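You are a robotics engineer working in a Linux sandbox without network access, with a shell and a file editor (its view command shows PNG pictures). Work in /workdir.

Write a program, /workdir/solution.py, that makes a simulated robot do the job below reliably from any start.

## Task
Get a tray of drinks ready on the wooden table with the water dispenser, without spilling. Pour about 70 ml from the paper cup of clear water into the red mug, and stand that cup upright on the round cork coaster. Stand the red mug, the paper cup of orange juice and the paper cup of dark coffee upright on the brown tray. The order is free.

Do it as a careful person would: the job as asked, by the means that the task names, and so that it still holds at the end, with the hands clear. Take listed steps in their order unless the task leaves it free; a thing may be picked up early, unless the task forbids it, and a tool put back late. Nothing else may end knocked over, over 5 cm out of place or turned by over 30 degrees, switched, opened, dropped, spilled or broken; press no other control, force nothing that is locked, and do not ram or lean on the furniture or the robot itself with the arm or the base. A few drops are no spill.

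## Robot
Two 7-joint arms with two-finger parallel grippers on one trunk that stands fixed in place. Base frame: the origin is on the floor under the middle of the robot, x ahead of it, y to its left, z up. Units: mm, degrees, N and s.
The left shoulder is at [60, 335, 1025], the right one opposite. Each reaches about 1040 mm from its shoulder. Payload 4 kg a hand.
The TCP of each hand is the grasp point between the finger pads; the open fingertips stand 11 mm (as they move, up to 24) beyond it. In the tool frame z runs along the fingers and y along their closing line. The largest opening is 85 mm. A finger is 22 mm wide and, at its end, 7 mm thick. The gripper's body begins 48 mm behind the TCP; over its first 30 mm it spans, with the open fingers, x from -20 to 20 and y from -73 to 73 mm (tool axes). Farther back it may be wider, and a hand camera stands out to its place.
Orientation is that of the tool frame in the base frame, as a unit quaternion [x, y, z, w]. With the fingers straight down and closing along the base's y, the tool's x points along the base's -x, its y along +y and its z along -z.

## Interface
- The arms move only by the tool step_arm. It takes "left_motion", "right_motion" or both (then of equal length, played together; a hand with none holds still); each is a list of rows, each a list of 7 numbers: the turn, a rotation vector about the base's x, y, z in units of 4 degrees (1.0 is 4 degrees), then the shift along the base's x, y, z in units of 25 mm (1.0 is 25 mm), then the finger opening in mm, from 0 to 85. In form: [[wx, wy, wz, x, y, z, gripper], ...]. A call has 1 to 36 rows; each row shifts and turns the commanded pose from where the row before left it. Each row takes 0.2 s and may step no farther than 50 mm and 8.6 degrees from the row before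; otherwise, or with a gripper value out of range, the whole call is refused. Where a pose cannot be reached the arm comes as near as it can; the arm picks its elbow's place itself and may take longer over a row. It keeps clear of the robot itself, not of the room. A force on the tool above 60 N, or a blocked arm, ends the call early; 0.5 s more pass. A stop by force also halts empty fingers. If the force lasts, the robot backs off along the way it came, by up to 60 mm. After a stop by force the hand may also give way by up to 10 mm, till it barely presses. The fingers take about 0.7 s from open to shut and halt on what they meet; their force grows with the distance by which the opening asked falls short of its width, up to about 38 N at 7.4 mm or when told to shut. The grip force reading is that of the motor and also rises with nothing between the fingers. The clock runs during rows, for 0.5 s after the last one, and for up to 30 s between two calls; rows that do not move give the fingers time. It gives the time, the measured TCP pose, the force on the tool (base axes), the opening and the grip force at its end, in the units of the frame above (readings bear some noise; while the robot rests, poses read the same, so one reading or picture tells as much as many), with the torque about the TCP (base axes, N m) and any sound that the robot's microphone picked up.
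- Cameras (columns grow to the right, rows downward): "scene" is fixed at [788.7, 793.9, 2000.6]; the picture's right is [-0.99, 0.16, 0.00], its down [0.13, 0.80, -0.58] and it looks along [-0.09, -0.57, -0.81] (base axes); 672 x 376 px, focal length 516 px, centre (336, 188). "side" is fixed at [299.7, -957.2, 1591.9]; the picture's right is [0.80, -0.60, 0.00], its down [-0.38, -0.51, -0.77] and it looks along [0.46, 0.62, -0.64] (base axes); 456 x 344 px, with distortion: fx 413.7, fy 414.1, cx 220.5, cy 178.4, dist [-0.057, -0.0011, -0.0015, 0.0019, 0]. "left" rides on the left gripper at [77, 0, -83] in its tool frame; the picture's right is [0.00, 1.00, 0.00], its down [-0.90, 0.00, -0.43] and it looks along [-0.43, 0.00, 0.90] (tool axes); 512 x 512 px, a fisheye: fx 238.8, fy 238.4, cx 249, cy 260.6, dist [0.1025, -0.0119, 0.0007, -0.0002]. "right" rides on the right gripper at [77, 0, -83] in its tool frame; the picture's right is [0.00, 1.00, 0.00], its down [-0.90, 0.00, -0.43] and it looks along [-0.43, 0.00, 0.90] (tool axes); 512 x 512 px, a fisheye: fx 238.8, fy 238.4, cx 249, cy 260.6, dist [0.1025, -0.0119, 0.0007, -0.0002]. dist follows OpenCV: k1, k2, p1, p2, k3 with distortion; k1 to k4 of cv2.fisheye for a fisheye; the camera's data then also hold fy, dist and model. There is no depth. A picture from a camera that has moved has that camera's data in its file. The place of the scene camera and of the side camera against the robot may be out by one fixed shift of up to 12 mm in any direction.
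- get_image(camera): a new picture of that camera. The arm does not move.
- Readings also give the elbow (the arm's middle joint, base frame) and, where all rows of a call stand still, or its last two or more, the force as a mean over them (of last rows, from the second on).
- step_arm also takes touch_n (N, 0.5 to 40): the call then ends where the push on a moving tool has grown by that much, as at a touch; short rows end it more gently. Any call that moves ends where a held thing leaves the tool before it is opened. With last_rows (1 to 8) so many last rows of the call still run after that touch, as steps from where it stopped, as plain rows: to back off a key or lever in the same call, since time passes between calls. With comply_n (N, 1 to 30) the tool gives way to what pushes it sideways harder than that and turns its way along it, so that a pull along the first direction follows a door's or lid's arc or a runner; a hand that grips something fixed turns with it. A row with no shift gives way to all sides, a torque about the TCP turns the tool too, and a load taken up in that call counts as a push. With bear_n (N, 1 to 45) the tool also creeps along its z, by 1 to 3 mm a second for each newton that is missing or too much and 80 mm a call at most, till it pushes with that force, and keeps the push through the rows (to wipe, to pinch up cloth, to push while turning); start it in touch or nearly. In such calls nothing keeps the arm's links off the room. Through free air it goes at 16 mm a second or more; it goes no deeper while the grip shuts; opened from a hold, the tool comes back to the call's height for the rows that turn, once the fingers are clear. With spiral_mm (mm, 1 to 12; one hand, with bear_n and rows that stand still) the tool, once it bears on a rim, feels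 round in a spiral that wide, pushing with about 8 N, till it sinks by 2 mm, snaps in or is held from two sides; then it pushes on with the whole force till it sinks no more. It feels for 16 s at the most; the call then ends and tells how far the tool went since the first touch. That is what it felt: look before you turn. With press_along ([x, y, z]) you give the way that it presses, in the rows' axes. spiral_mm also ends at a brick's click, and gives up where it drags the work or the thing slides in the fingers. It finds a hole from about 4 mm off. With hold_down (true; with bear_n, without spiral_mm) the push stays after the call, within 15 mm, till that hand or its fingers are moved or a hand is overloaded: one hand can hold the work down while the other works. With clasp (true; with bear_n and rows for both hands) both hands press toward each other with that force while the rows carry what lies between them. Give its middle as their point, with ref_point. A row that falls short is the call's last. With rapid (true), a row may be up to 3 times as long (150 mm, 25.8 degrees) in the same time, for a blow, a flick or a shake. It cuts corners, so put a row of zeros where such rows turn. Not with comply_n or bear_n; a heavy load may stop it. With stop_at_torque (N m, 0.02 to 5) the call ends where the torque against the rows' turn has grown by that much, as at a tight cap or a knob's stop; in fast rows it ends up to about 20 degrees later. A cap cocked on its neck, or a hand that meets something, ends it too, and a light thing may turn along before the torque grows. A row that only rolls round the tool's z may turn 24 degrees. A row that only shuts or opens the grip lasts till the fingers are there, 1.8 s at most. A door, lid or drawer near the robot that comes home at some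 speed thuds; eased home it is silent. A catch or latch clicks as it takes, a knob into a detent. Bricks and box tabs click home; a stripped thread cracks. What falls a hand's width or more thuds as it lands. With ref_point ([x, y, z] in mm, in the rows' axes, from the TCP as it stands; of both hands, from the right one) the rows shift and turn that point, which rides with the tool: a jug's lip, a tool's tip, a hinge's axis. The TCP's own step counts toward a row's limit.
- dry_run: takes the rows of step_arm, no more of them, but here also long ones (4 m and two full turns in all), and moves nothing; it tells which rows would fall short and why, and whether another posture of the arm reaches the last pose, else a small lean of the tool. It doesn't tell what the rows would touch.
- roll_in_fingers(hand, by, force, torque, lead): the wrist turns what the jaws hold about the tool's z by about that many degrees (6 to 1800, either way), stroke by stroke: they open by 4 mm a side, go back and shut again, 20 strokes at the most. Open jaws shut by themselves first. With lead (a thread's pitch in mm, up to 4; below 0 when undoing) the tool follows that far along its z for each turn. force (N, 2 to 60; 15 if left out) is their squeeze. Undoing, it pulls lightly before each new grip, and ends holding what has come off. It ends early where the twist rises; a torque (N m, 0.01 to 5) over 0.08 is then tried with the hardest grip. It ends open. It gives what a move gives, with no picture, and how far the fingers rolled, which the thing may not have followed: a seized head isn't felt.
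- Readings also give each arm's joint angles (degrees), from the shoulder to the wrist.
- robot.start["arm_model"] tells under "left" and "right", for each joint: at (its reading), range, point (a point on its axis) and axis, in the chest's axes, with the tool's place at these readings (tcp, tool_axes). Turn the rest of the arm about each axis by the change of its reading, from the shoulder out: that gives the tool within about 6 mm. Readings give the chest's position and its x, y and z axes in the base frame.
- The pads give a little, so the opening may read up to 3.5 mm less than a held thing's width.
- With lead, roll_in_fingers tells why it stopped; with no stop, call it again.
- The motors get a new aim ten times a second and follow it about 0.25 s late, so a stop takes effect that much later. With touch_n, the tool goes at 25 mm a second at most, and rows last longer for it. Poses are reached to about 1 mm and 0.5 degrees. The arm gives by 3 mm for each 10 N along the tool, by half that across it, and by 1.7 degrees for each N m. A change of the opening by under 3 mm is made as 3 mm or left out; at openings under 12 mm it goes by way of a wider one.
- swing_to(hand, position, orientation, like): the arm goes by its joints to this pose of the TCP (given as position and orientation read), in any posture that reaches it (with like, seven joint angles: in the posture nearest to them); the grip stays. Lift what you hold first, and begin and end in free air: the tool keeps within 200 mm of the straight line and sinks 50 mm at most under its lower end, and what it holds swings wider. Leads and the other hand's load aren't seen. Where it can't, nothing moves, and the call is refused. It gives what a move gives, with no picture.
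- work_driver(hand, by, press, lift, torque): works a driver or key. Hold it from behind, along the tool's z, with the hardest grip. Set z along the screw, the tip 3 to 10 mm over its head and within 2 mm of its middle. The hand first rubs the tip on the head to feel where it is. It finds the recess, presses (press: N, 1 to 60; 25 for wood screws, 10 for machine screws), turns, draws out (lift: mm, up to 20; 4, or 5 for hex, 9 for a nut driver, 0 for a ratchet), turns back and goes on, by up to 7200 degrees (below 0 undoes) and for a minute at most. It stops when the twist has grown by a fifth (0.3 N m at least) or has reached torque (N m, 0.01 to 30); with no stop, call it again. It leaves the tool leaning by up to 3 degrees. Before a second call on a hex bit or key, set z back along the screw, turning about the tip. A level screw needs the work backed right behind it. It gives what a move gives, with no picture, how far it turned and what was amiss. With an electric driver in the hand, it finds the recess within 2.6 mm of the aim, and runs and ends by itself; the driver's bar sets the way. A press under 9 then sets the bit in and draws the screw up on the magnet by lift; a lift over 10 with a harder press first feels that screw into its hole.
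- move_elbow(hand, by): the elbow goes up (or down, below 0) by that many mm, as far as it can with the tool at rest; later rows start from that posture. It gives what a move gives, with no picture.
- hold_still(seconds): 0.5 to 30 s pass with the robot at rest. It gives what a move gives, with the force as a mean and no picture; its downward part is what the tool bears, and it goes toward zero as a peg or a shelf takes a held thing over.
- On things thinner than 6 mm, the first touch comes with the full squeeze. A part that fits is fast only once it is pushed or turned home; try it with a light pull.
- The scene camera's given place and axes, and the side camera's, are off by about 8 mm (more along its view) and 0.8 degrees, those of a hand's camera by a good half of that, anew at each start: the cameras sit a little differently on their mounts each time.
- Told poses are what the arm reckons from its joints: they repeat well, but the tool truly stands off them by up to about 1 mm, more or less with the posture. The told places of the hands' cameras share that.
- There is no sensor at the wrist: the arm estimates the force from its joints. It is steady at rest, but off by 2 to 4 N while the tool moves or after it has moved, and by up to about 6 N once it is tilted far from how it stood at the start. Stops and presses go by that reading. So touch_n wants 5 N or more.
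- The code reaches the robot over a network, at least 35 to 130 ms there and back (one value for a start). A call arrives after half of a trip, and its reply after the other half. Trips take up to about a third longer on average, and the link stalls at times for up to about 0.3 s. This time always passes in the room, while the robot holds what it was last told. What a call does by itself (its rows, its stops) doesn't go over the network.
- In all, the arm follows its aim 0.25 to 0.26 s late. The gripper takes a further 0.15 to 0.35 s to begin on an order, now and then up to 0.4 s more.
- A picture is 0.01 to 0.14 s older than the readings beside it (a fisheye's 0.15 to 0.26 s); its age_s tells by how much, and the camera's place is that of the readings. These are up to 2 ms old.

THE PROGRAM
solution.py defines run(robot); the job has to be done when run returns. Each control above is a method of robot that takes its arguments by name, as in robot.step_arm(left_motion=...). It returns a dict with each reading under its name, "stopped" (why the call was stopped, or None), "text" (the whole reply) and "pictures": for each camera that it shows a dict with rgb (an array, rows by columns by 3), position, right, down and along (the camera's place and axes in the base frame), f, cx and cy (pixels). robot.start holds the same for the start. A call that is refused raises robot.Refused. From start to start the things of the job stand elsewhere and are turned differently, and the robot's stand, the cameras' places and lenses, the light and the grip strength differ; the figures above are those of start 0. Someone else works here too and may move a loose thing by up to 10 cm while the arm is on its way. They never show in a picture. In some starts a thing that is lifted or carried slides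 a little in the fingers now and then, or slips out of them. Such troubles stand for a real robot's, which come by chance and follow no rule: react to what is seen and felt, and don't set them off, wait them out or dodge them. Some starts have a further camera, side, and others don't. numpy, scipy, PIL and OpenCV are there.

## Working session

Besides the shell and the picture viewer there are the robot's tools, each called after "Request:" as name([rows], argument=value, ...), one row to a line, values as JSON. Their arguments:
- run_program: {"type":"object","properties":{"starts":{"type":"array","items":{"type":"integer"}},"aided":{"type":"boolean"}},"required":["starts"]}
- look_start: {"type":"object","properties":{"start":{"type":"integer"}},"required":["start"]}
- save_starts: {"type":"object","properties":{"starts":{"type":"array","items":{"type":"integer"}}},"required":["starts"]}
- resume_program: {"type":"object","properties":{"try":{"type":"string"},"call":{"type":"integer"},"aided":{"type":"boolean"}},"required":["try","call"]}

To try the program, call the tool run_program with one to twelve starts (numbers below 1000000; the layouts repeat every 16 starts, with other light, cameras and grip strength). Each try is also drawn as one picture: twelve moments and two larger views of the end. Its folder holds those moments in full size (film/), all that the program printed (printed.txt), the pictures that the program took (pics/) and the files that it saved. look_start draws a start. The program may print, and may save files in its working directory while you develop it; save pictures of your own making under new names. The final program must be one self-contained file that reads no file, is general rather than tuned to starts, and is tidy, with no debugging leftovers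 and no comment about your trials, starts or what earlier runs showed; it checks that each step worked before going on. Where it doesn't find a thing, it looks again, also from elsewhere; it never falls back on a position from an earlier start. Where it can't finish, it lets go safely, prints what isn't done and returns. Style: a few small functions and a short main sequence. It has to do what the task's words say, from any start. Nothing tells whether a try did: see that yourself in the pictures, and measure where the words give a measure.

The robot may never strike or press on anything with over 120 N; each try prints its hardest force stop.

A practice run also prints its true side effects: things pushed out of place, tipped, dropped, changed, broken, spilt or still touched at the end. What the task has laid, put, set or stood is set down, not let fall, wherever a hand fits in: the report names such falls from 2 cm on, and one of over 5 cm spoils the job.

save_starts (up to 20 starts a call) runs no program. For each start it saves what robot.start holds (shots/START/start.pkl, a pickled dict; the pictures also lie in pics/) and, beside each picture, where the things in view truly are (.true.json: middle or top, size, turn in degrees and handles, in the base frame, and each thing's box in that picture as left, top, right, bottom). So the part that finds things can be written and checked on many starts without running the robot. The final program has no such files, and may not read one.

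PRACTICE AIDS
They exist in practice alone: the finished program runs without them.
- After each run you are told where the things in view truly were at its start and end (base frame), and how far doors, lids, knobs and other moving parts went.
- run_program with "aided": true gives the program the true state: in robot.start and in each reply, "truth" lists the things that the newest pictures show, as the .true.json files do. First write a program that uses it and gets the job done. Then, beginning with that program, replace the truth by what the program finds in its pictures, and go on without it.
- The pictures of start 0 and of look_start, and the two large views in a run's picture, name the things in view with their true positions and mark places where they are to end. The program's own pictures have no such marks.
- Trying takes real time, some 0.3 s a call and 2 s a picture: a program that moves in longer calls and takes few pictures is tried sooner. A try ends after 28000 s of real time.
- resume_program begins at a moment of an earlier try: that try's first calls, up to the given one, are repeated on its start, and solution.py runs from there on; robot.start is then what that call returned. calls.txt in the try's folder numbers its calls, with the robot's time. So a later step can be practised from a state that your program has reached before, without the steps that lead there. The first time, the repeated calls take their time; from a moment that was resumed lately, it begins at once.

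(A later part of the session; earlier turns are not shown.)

```bash
cd /workdir; ls runs | tail -20; ls runs/063_start3206; cat runs/063_start3206/printed.txt; cat runs/063_start3206/calls.txt | head -120
```

```text
057_start90214
057_start90215
058_start1120
058_start47018
059_start47018
060_start47018
061_start47018
062_start1120
063_start3200
063_start3201
063_start3202
063_start3203
063_start3204
063_start3205
063_start3206
063_start3207
063_start3208
063_start3209
063_start3210
063_start3211
calls.txt
film
film.png
pics
printed.txt
solution.py
Setback: the mug has left the fingers
Setback: the water is not between the fingers
Setback: the water is not where it was
Setback: the water is not between the fingers
Setback: the water is not between the fingers
Setback: the water is not between the fingers
Setback: the water is not where it was
Setback: the water is not between the fingers
Setback: the water is not where it was
Poured 68 ml of 70 ml.
Not done: the water does not stand ready on the coaster.
Not done: the mug does not stand ready on the tray.
1 2.6 s step_arm
2 11.9 s swing_to
3 14.3 s step_arm
4 22.7 s swing_to
5 23.6 s step_arm
6 24.7 s hold_still
7 24.7 s get_image
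8 27.1 s step_arm
9 28.2 s hold_still
10 28.2 s get_image
11 32.6 s step_arm
12 36.0 s swing_to
13 37.0 s step_arm
14 38.0 s hold_still
15 38.1 s get_image
16 40.5 s step_arm
17 41.6 s hold_still
18 41.6 s get_image
19 46.0 s step_arm
20 47.1 s hold_still
21 47.1 s get_image
22 48.1 s step_arm
23 51.5 s swing_to
24 56.9 s dry_run
25 62.2 s step_arm
26 67.6 s step_arm
27 68.6 s hold_still
28 68.7 s get_image
29 70.8 s step_arm
30 71.9 s hold_still
31 72.0 s get_image
32 74.6 s step_arm
33 75.7 s hold_still
34 75.7 s get_image
35 77.3 s step_arm
36 78.6 s step_arm
37 79.7 s hold_still
38 80.7 s hold_still
39 81.8 s hold_still
40 82.8 s hold_still
41 83.9 s hold_still
42 83.9 s get_image
43 85.6 s step_arm
44 86.7 s hold_still
45 86.7 s get_image
46 89.9 s step_arm
47 91.0 s hold_still
48 91.0 s get_image
49 91.4 s dry_run
50 96.0 s step_arm
51 97.0 s hold_still
52 97.1 s get_image
53 97.6 s dry_run
54 99.4 s step_arm
55 100.4 s hold_still
56 101.5 s hold_still
57 102.5 s hold_still
58 103.6 s hold_still
59 104.6 s hold_still
60 104.7 s get_image
61 105.1 s dry_run
62 108.3 s step_arm
63 109.3 s hold_still
64 109.4 s get_image
65 112.0 s step_arm
66 113.0 s hold_still
67 113.1 s get_image
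68 114.8 s step_arm
69 115.8 s hold_still
70 115.9 s get_image
71 117.9 s step_arm
72 119.8 s step_arm
73 120.8 s hold_still
74 120.9 s get_image
75 122.9 s step_arm
76 123.9 s hold_still
77 124.0 s get_image
78 124.5 s dry_run
79 129.7 s step_arm
80 131.9 s swing_to
81 132.0 s dry_run
82 139.3 s step_arm
83 140.4 s hold_still
84 140.4 s get_image
85 142.6 s step_arm
86 143.6 s hold_still
87 143.7 s get_image
88 146.4 s step_arm
89 147.4 s hold_still
90 147.5 s get_image
91 149.1 s step_arm
92 150.3 s step_arm
93 151.3 s hold_still
94 152.4 s hold_still
95 153.4 s hold_still
96 154.5 s hold_still
97 155.6 s hold_still
98 155.6 s get_image
99 157.4 s step_arm
100 158.4 s hold_still
101 158.5 s get_image
102 161.0 s step_arm
103 162.0 s hold_still
104 162.1 s get_image
105 162.6 s dry_run
106 166.7 s step_arm
107 167.8 s hold_still
108 167.8 s get_image
109 168.3 s dry_run
110 171.2 s step_arm
111 172.3 s hold_still
112 172.4 s get_image
113 175.0 s step_arm
114 176.1 s hold_still
115 176.1 s get_image
116 177.9 s step_arm
117 179.0 s hold_still
118 179.0 s get_image
119 180.6 s step_arm
120 182.6 s step_arm
```

```bash
cd /workdir; diff solution.py dev/final_v3.py && echo same; wc -l src/*; cat src/c_robot.py | sed -n 1,520p
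```

```text
same
  390 src/a_vision.py
  373 src/b_plan.py
  536 src/c_robot.py
 1299 total


# ---------------------------------------------------------------- moving the arms

class Setback(Exception):
    """A step did not work out."""


class Arms:
    def __init__(self, robot):
        self.robot, self.reading = robot, robot.start
        self.opening = {hand: OPEN for hand in SHOULDER}
        self.mounts = {hand: np.zeros(6) for hand in SHOULDER}

    def pose(self, hand):
        return np.array(self.reading[hand + "_position"]), Rotation.from_quat(self.reading[hand + "_orientation"]).as_matrix()

    def kept_opening(self, hand):
        """Fingers that have halted just off their opening are asked to stay there, so that they do not move under a load."""
        gap, opening = self.reading[hand + "_finger_gap"], self.opening[hand]
        return gap - 0.4 if opening < OPEN and abs(gap - opening) < 2.2 else opening

    def motion(self, hand, points, turns):
        spins, opening = (turns[1:] * turns[:-1].inv()).as_rotvec(degrees=True), self.kept_opening(hand)
        return {hand + "_motion": [[*spin / 4, *shift / 25, opening] for spin, shift in zip(spins, np.diff(points, axis=0))]}

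    def through(self, hand, poses):
        points, axes = zip(self.pose(hand), *poses)
        return np.array(points), Rotation.from_matrix(axes)

    def reaches(self, hand, poses):
        try:
            return bool(poses) and "every row is in reach" in self.robot.dry_run(**self.motion(hand, *self.through(hand, poses)))["text"]
        except self.robot.Refused:
            return False

    def follow(self, hand, poses, pace=1.0):
        """Moves through poses, starting and stopping softly. Tells whether the last one was reached."""
        points, turns = self.through(hand, poses)
        lengths = np.linalg.norm(np.diff(points, axis=0), axis=1)
        angles = np.degrees((turns[1:] * turns[:-1].inv()).magnitude())
        effort = np.cumsum([0, *np.maximum(lengths / 45, angles / 7.5) + 1e-6])
        rows = max(1.5 * effort[-1] / pace, 0.7 * np.sqrt(lengths.sum()), 2)
        parts = int(np.ceil(rows / 36))
        share = np.linspace(0, 1, int(np.ceil(rows / parts)) + 1)
        for part in range(parts):
            at = np.minimum((part + share ** 2 * (3 - 2 * share)) / parts, 1) * effort[-1]
            between = np.column_stack([np.interp(at, effort, column) for column in points.T])
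            self.reading = self.robot.step_arm(**self.motion(hand, between, Slerp(effort, turns)(at)))
            if self.reading["stopped"]:
                return False
        return np.linalg.norm(self.pose(hand)[0] - points[-1]) < 8

    def go(self, hand, poses, pace=1.0):
        if not poses or not self.follow(hand, poses, pace):
            raise Setback(f"the {hand} hand did not get through")

    def shift_to(self, hand, tcp, pace=1.0):
        return self.follow(hand, [(tcp, self.pose(hand)[1])], pace)

    def swing(self, hand, tcp, axes, posture):
        self.reading = self.robot.swing_to(hand=hand, position=tcp.tolist(), like=posture,
                                           orientation=Rotation.from_matrix(axes).as_quat().tolist())

    def grip(self, hand, opening):
        self.opening[hand] = opening
        self.reading = self.robot.step_arm(**{hand + "_motion": [[0, 0, 0, 0, 0, 0, opening]]})

    def wait(self, seconds):
        self.reading = self.robot.hold_still(seconds=seconds)

    def steady_grip(self, hand):
        """Waits until the fingers stand still. Gives their mean force."""
        readings = []
        while len(readings) < 4 or len(readings) < 20 and np.ptp(readings[-4:], 0)[0] > 0.7:
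            self.wait(0.5)
            readings.append([self.reading[hand + "_finger_gap"], self.reading[hand + "_gripper_force"]])
        return np.mean(readings[-4:], 0)[1]

    def view(self, hand):
        self.wait(0.5)
        return View(self.robot.get_image(camera=hand)["pictures"][hand], *self.pose(hand), self.mounts[hand])


def outward(hand):
    return 1 if hand == "left" else -1


def lookout(hand, azimuth):
    return SHOULDER[hand] + 370 * heading(0.6 * azimuth) + 215 * UP, tool_axes(azimuth, 50)


def resting(hand):
    azimuth = 70 * outward(hand)
    return SHOULDER[hand] + 560 * heading(azimuth) + 70 * UP, tool_axes(azimuth, 40)


def settle(arms, hand):
    """Brings an arm, from near its resting place, to rest there, if it can with the elbow up."""
    try:
        arms.swing(hand, *resting(hand), [-75, 10, -5, 110, 0, 15, 0])
    except arms.robot.Refused:
        arms.go(hand, [resting(hand)])


def rise(arms, hand):
    tcp = arms.pose(hand)[0]
    if tcp[2] < TABLE + 160:
        arms.shift_to(hand, at_height(tcp, TABLE + 185))


def travel(arms, scene, hand, end):
    """Takes a hand round the obstacles to a level pose. Tells whether it got there."""
    for _ in range(3):
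        path = route(scene, hand, arms.pose(hand), end)
        if not arms.reaches(hand, path):
            return False
        if arms.follow(hand, path):
            return True
        if scene.load:
            check_load(arms, scene, hand)
    return False


def rest(arms, scene, hand):
    if np.linalg.norm(arms.pose(hand)[0] - resting(hand)[0]) > 20:
        rise(arms, hand)
        if not travel(arms, scene, hand, resting(hand)):
            travel(arms, scene, hand, lookout(hand, 0))
            arms.go(hand, [lookout(hand, 0), lookout(hand, 55 * outward(hand))])
        settle(arms, hand)


# ---------------------------------------------------------------- looking

NEEDED = {*DRINKS, "coaster", "tray", "taps"}
LOOKOUTS = ({"left": (0, -40), "right": (0, 40, -55)}, {"left": (-20, -55, 25), "right": (20, 55, -25, -75)})


def sightings(scene, view):
    """Where the things stand that a picture shows, by name, and the tray's direction."""
    tray, yaw = find_tray(view, scene.at.get("tray")) or (None, None)
    places = {name: place for name, place in (("coaster", find_coaster(view)), ("tray", tray)) if place is not None}
    for name, rim in find_vessels(view, scene.at.items()).items():
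        top = scene.support(rim) + size(name)[1]
        places[name] = view.eye + (rim - view.eye) * (top - view.eye[2]) / (rim[2] - view.eye[2]) - size(name)[1] * UP
    places.pop(scene.held, None)
    return places, yaw


def note(scene, view, anywhere=()):
    """Enters what a picture shows into the scene. Gives the names of the things that it shows.

    Left out as mix-ups are a vessel where a closer look showed another one, and a thing far from where it was,
    unless it may be anywhere.
    """
    (places, yaw), seen = sightings(scene, view), set()
    for name, place in places.items():
        doubt, shift = 3 * view.pixel_size(place) / view.steepness(place), flat(place - scene.at.get(name, place))
        taken = name in DRINKS and any(scene.doubt[other] < doubt for other in scene.vessels_at(place) - {name})
        if taken or shift > 160 and name not in anywhere:
            continue
        seen.add(name)
        moved = shift > 3 + doubt + scene.doubt.get(name, 0)
        if moved or doubt < scene.doubt.get(name, np.inf) + 0.5:
            scene.at[name], scene.doubt[name] = place, doubt
            scene.tray_yaw = yaw if name == "tray" else scene.tray_yaw
        if name == "mug":
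            scene.handle_votes = scene.handle_votes * (0 if moved else 0.5) + handle_votes(view, place + MUG_H * UP)
    if not scene.load:
        scene.wood |= shows_wood(view, TABLE_CELLS)
    return seen


def overviews(arms, lookouts):
    """Pictures of the table from high above, by one hand after the other."""
    views = []
    for hand, azimuths in lookouts.items():
        for azimuth in azimuths:
            arms.go(hand, [lookout(hand, azimuth)])
            views.append(arms.view(hand))
        arms.go(hand, [lookout(hand, 55 * outward(hand))])
        settle(arms, hand)
    return views


def survey(arms, scene):
    """Turns both hands so that their cameras are on top, calibrates these and finds everything."""
    for hand in SHOULDER:
        arms.go(hand, [(lookout(hand, 0)[0], arms.pose(hand)[1])])
        arms.swing(hand, *lookout(hand, 0), [0, -10, 0, 95, 0, 55, 0])
    views = []
    for lookouts in LOOKOUTS * 2:
        views += overviews(arms, lookouts)
        calibrate(views, list(arms.mounts.values()))
        taps = find_taps(views)
        if taps is not None:
            scene.at["taps"] = taps
        for view in views:
            note(scene, view, NEEDED)
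        if NEEDED <= set(scene.at):
            return
    raise Setback("not found: " + ", ".join(sorted(NEEDED - set(scene.at))))


def look_for(arms, scene, hand, name):
    """Looks from one place after another at where a thing last was, until it shows."""
    for pose in viewpoints(scene, hand, scene.at[name], arms.pose(hand)):
        if travel(arms, scene, hand, pose) and name in note(scene, arms.view(hand)):
            return True
    return False


def find_again(arms, scene, names):
    """Looks for things over the whole table and then from near by. Those that stay unseen are given up."""
    for hand in SHOULDER:
        rest(arms, scene, hand)
    missing = set(names)
    for again, lookouts in enumerate(LOOKOUTS):
        for view in overviews(arms, lookouts) if missing else ():
            missing -= note(scene, view, missing if again else ())
    for hand in SHOULDER:
        missing = {name for name in missing if not look_for(arms, scene, hand, name)}
        rest(arms, scene, hand)
    scene.given_up |= missing


# ---------------------------------------------------------------- taking and putting

def see_grasp(view, name, oval=np.inf):
    """The grasp that a picture shows, the rim's centre and how oval the rim is; or None."""
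    found = rim_in_hand(view, name, oval)
    return found and (turned(found[0] - view.tcp, -view.azimuth), *found)


def check_load(arms, scene, hand):
    """Notes where the held vessel sits in the fingers. If its rim shows, gives the picture, its centre and how oval it is."""
    for _ in range(3):
        if arms.reading["stopped"]:
            arms.steady_grip(hand)
        view = arms.view(hand)
        found = see_grasp(view, scene.held, scene.oval)
        if found and (found[0][2] > -12 or arms.steady_grip(hand) > 0.8):
            scene.load = scene.load._replace(grasp=found[0] - scene.grasp_error)
            return view, *found[1:]
    if arms.steady_grip(hand) < 0.3:
        name, scene.load = scene.held, None
        raise Setback(f"the {name} has left the fingers")


def approach(arms, scene, job):
    """Brings the open fingers round a vessel, looking at it on the way."""
    hand, name, planned, axes = job.hand, job.name, scene.at[job.name], tool_axes(job.azimuth, job.pitch)

    def look():
        if name not in note(scene, arms.view(hand)) or flat(scene.at[name] - planned) > 15:
            raise Setback(f"the {name} is not where it was")
        if not np.isfinite(pick_costs(scene, hand, name)[PITCHES == job.pitch, AZIMUTHS == job.azimuth]).all():
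            raise Setback(f"there is no room at the {name}")
        return stance(scene, hand, name, scene.at[name], job.azimuth)

    arms.go(hand, route(scene, hand, arms.pose(hand), (stance(scene, hand, name, planned, job.azimuth).high, axes)))
    arms.go(hand, [(look().low, axes)])
    around = look().around
    if name == "mug" and handle_in_way(scene, job.azimuth):
        arms.go(hand, [(around - STAND_OFF * heading(job.azimuth), axes)], 0.5)
    for _ in range(3):
        arms.go(hand, [(around, axes)], 0.3)
        found = see_grasp(arms.view(hand), name)
        if not found:
            break
        miss = turned(found[0] - GRASPS[name], job.azimuth) * [1, 1, 0]
        if flat(miss) < 5:
            scene.at[name] = at_height(found[1], scene.at[name][2])
            return
        around = around + miss
    raise Setback(f"the {name} is not between the fingers")


def close_on(arms, hand, name):
    """Shuts the fingers on a vessel. They may hunt on a paper cup and then hold it slackly; that is done anew."""
    for least_force in (1.5, 1.4, 1.2, 1.0, 0) if name == "water" else (1.0, 0.8, 0):
        if name != "mug":
            arms.grip(hand, GRIP[name] + 10)
        arms.grip(hand, GRIP[name])
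        if arms.steady_grip(hand) > least_force:
            return


def carry(arms, scene, hand, pose, pace):
    """Takes the held vessel straight to a pose, looking at it after each stop. Tells whether it got there well held."""
    for _ in range(4):
        arrived = arms.follow(hand, [pose], pace)
        check_load(arms, scene, hand)
        if arrived or scene.badly_held:
            return not scene.badly_held
    return False


def lift(arms, scene, job):
    """Grips the vessel that stands between the fingers, sees that it comes along, and lifts it."""
    hand, name, foot, axes = job.hand, job.name, scene.at[job.name], tool_axes(job.azimuth, job.pitch)
    close_on(arms, hand, name)
    standing = see_grasp(arms.view(hand), name)
    if not standing:
        raise Setback(f"the {name} does not show in the fingers")
    scene.grasp_error, scene.oval = (standing[1][2] - foot[2] - size(name)[1]) * UP, standing[2]
    scene.load = planned_load(scene, job)
    carry(arms, scene, hand, (stance(scene, hand, name, foot, job.azimuth).raised, axes), 0.15)
    if scene.slid[2] < 5 - FIRST_LIFT:
        scene.load = None
        raise Setback(f"the {name} does not come along")
    if not carry(arms, scene, hand, (stance(scene, hand, name, foot, job.azimuth).lifted, axes), 1):
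        if lower(arms, scene, hand, foot, job.azimuth):
            release(arms, scene, hand, foot, job.azimuth)
        raise Setback(f"the {name} cannot be lifted with this grip")


def put(arms, scene, hand, places):
    """Stands the held vessel at the first of the places that the hand can get to, and sees that it stands."""
    name, pitch = scene.held, scene.load.pitch
    for place in places:
        for azimuth in ways_to_put(scene, hand, place):
            if travel(arms, scene, hand, (stance(scene, hand, name, place, azimuth).lifted, tool_axes(azimuth, pitch))):
                if lower(arms, scene, hand, place, azimuth):
                    return release(arms, scene, hand, place, azimuth)
                rise(arms, hand)
                break
    raise Setback(f"the {name} cannot be set down")


def lower(arms, scene, hand, place, azimuth):
    """Lowers the held vessel till its foot is on the place, allowing for how it sits in the fingers.

    Tells whether it got there; it has not if something higher pushes it up in the fingers.
    """
    axes, lowest = tool_axes(azimuth, scene.load.pitch), np.inf
    for _ in range(5):
        check_load(arms, scene, hand)
        lowest = min(lowest, scene.slid[2])
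        target = stance(scene, hand, scene.held, place, azimuth).around
        way = np.linalg.norm(arms.pose(hand)[0] - target)
        if way < 4 or scene.slid[2] > lowest + 3.5:
            return way < 8
        arms.follow(hand, [(target + 15 * UP * (way > 35), axes)], 0.6 if way > 35 else 0.15)
    return False


def release(arms, scene, hand, place, azimuth):
    name, handle = scene.held, scene.load.handle
    arms.grip(hand, OPEN)
    away = stance(scene, hand, name, place, azimuth)
    scene.at[name], scene.doubt[name], scene.load = place, 5, None
    if name == "mug":
        scene.handle_votes = 1.0 * (abs(wrap(HANDLE_WAYS - handle - azimuth)) <= 2)
    seen = set()
    for tcp in (away.low, away.high):
        arms.go(hand, [(tcp, arms.pose(hand)[1])])
        seen |= note(scene, arms.view(hand))
    if name not in seen:
        raise Setback(f"the {name} does not show where it was put")


def places_for(arms, scene, job):
    """Where the held vessel is to go: its place, newly looked at for each try, and failing that any safe place."""
    if job.place[2] == TABLE:
        yield job.place
    else:
        for rank in (0, 0, 1):
            if look_for(arms, scene, job.hand, "coaster" if job.name == "water" else "tray"):
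                homes = sorted((place for place, _ in scene.homes(job.name)), key=lambda place: flat(place - job.place))
                yield from homes[rank:rank + 1]
    yield from safe_places(arms, scene, job.hand)


def safe_places(arms, scene, hand):
    return [scene.at[scene.held], *sorted(scene.bare_spots(scene.held), key=lambda spot: flat(spot - arms.pose(hand)[0]))[:12]]


# ---------------------------------------------------------------- pouring

def tilt_to_leave(depth):
    """The tilt after which the water stands so far under the cup's rim."""
    return np.interp(depth, (10, 28, 42, 65, 76), (24, 45, 55.7, 70.7, 84))


def ml_under_rim(depth):
    return np.pi * (inner_radius(0) ** 3 - inner_radius(depth) ** 3) / (3 * 0.12) / 1000


def read_level(arms, scene, hand):
    """Measures how far under its rim the water stands in the held cup, and by that how much has been poured."""
    depths = []
    for _ in range(6):
        seen = check_load(arms, scene, hand)
        depths += filter(None, [seen and water_depth(*seen)])
        if len(depths) > 1 and np.ptp(depths[-2:]) < 0.7:
            break
    if not depths:
        raise Setback("the water level does not show")
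    depth = np.median(depths[-3:])
    scene.first_depth = scene.first_depth or depth
    scene.poured_ml = ml_under_rim(depth) - ml_under_rim(scene.first_depth)
    return depth


def go_to_mug(arms, scene, hand):
    """Brings the held cup over the mug. Gives the azimuth and the side to pour with."""
    if look_for(arms, scene, hand, "mug"):
        for azimuth, side in ways_to_pour(scene, hand):
            if travel(arms, scene, hand, pour_pose(scene, azimuth, scene.load.pitch, side, 0)):
                return azimuth, side
    raise Setback("the cup cannot be brought to the mug")


def mug_under_lip(view, scene):
    rim = scene.at["mug"] + MUG_H * UP
    centre, radius, _, share = fit_outline(view, view.white, rim, MUG_R)
    return share > 0.3 and abs(radius - MUG_R) < 3 and flat(centre - rim) < 6


def tip(arms, scene, hand, azimuth, side, dry, tilt):
    """Tilts the cup as far as stays dry, comes down, pours and turns it back. Tells whether it poured.

    It pours briskly, since a trickle would run down the cup's outside and drip beside the mug.
    The mug has to show under the lip before the cup comes down, before the water runs and after it has run.
    """
    def swing(end, pace, high=False):
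        start = np.degrees(np.arccos(np.clip((arms.pose(hand)[1] @ tool_axes(0, scene.load.pitch).T)[2, 2], -1, 1)))
        tilts = np.linspace(start, end, 9)[1:]
        return arms.follow(hand, [pour_pose(scene, azimuth, scene.load.pitch, side, t, high) for t in tilts], pace)

    aimed = all(swing(dry, 0.8, high) and mug_under_lip(arms.view(hand), scene) for high in (True, False))
    poured = aimed and swing(tilt, 1)
    if poured:
        arms.wait(3)
        scene.missed |= swing(dry, 0.6) and not mug_under_lip(arms.view(hand), scene)
    if not any(swing(0, 0.6, not aimed) for _ in range(4)):
        raise Setback("the cup does not come upright")
    arms.wait(1)
    return poured


def pour(arms, scene, hand):
    """Pours into the mug until the level in the cup has sunk by the wanted amount.

    The cup may lean in the fingers, so it is first tilted too little; what it then keeps tells the right tilt.
    """
    depths, way, extra = np.arange(10, 76, 0.1), None, -5.0
    depth = read_level(arms, scene, hand)
    last_tilt = tilt_to_leave(np.interp(ml_under_rim(scene.first_depth) + WANTED_ML, ml_under_rim(depths), depths))
    for _ in range(7):
        if scene.poured:
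            return
        if scene.badly_held:
            raise Setback("the cup has slid in the fingers")
        way, grasp = way or go_to_mug(arms, scene, hand), scene.load.grasp
        tipped = tip(arms, scene, hand, *way, min(tilt_to_leave(depth) - 13, 38), last_tilt + extra)
        depth = read_level(arms, scene, hand)
        if tipped:
            extra += np.clip(last_tilt - tilt_to_leave(depth), 2, 10)
        else:
            way = None
        extra -= 1.0 * (np.linalg.norm(scene.load.grasp - grasp) > 1.7)
    if not scene.poured:
        raise Setback("the water does not run out")


# ---------------------------------------------------------------- the job

def do(arms, scene, job):
    """Moves one vessel, pouring on the way if that is due. After a setback the hand ends empty and clear."""
    try:
        approach(arms, scene, job)
        lift(arms, scene, job)
        if pours(scene, job):
            pour(arms, scene, job.hand)
        put(arms, scene, job.hand, places_for(arms, scene, job))
        scene.relays[job.name] += job.place[2] == TABLE
    except (Setback, arms.robot.Refused) as setback:
        print("Setback:", setback)
        scene.failed_jobs.append(job)
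        let_go(arms, scene, job.hand)
        if not look_for(arms, scene, job.hand, job.name):
            find_again(arms, scene, [job.name])
    rest(arms, scene, job.hand)


def let_go(arms, scene, hand):
    if scene.load:
        with contextlib.suppress(Setback):
            put(arms, scene, hand, safe_places(arms, scene, hand))
    if scene.load:
        raise Setback(f"the {scene.held} is still held, for want of a place to stand it")
    arms.grip(hand, OPEN)
    rise(arms, hand)


def next_job(arms, scene):
    for job in plan(scene):
        poses = rehearsal(scene, job, arms.pose(job.hand))
        if poses and arms.reaches(job.hand, poses[1:]):
            return job
    raise Setback("no way is left to go on")


def work(arms, scene):
    """Does job after job, until a last look at the whole table shows that nothing is left to do."""
    for _ in range(30):
        if not scene.pending():
            find_again(arms, scene, {*DRINKS, "coaster", "tray"} - scene.given_up)
            if not scene.pending():
                return
        job = next_job(arms, scene)
        do(arms, scene, job)
        if sum(failed.name == job.name for failed in scene.failed_jobs) > 7:
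            scene.given_up.add(job.name)


def report(scene):
```

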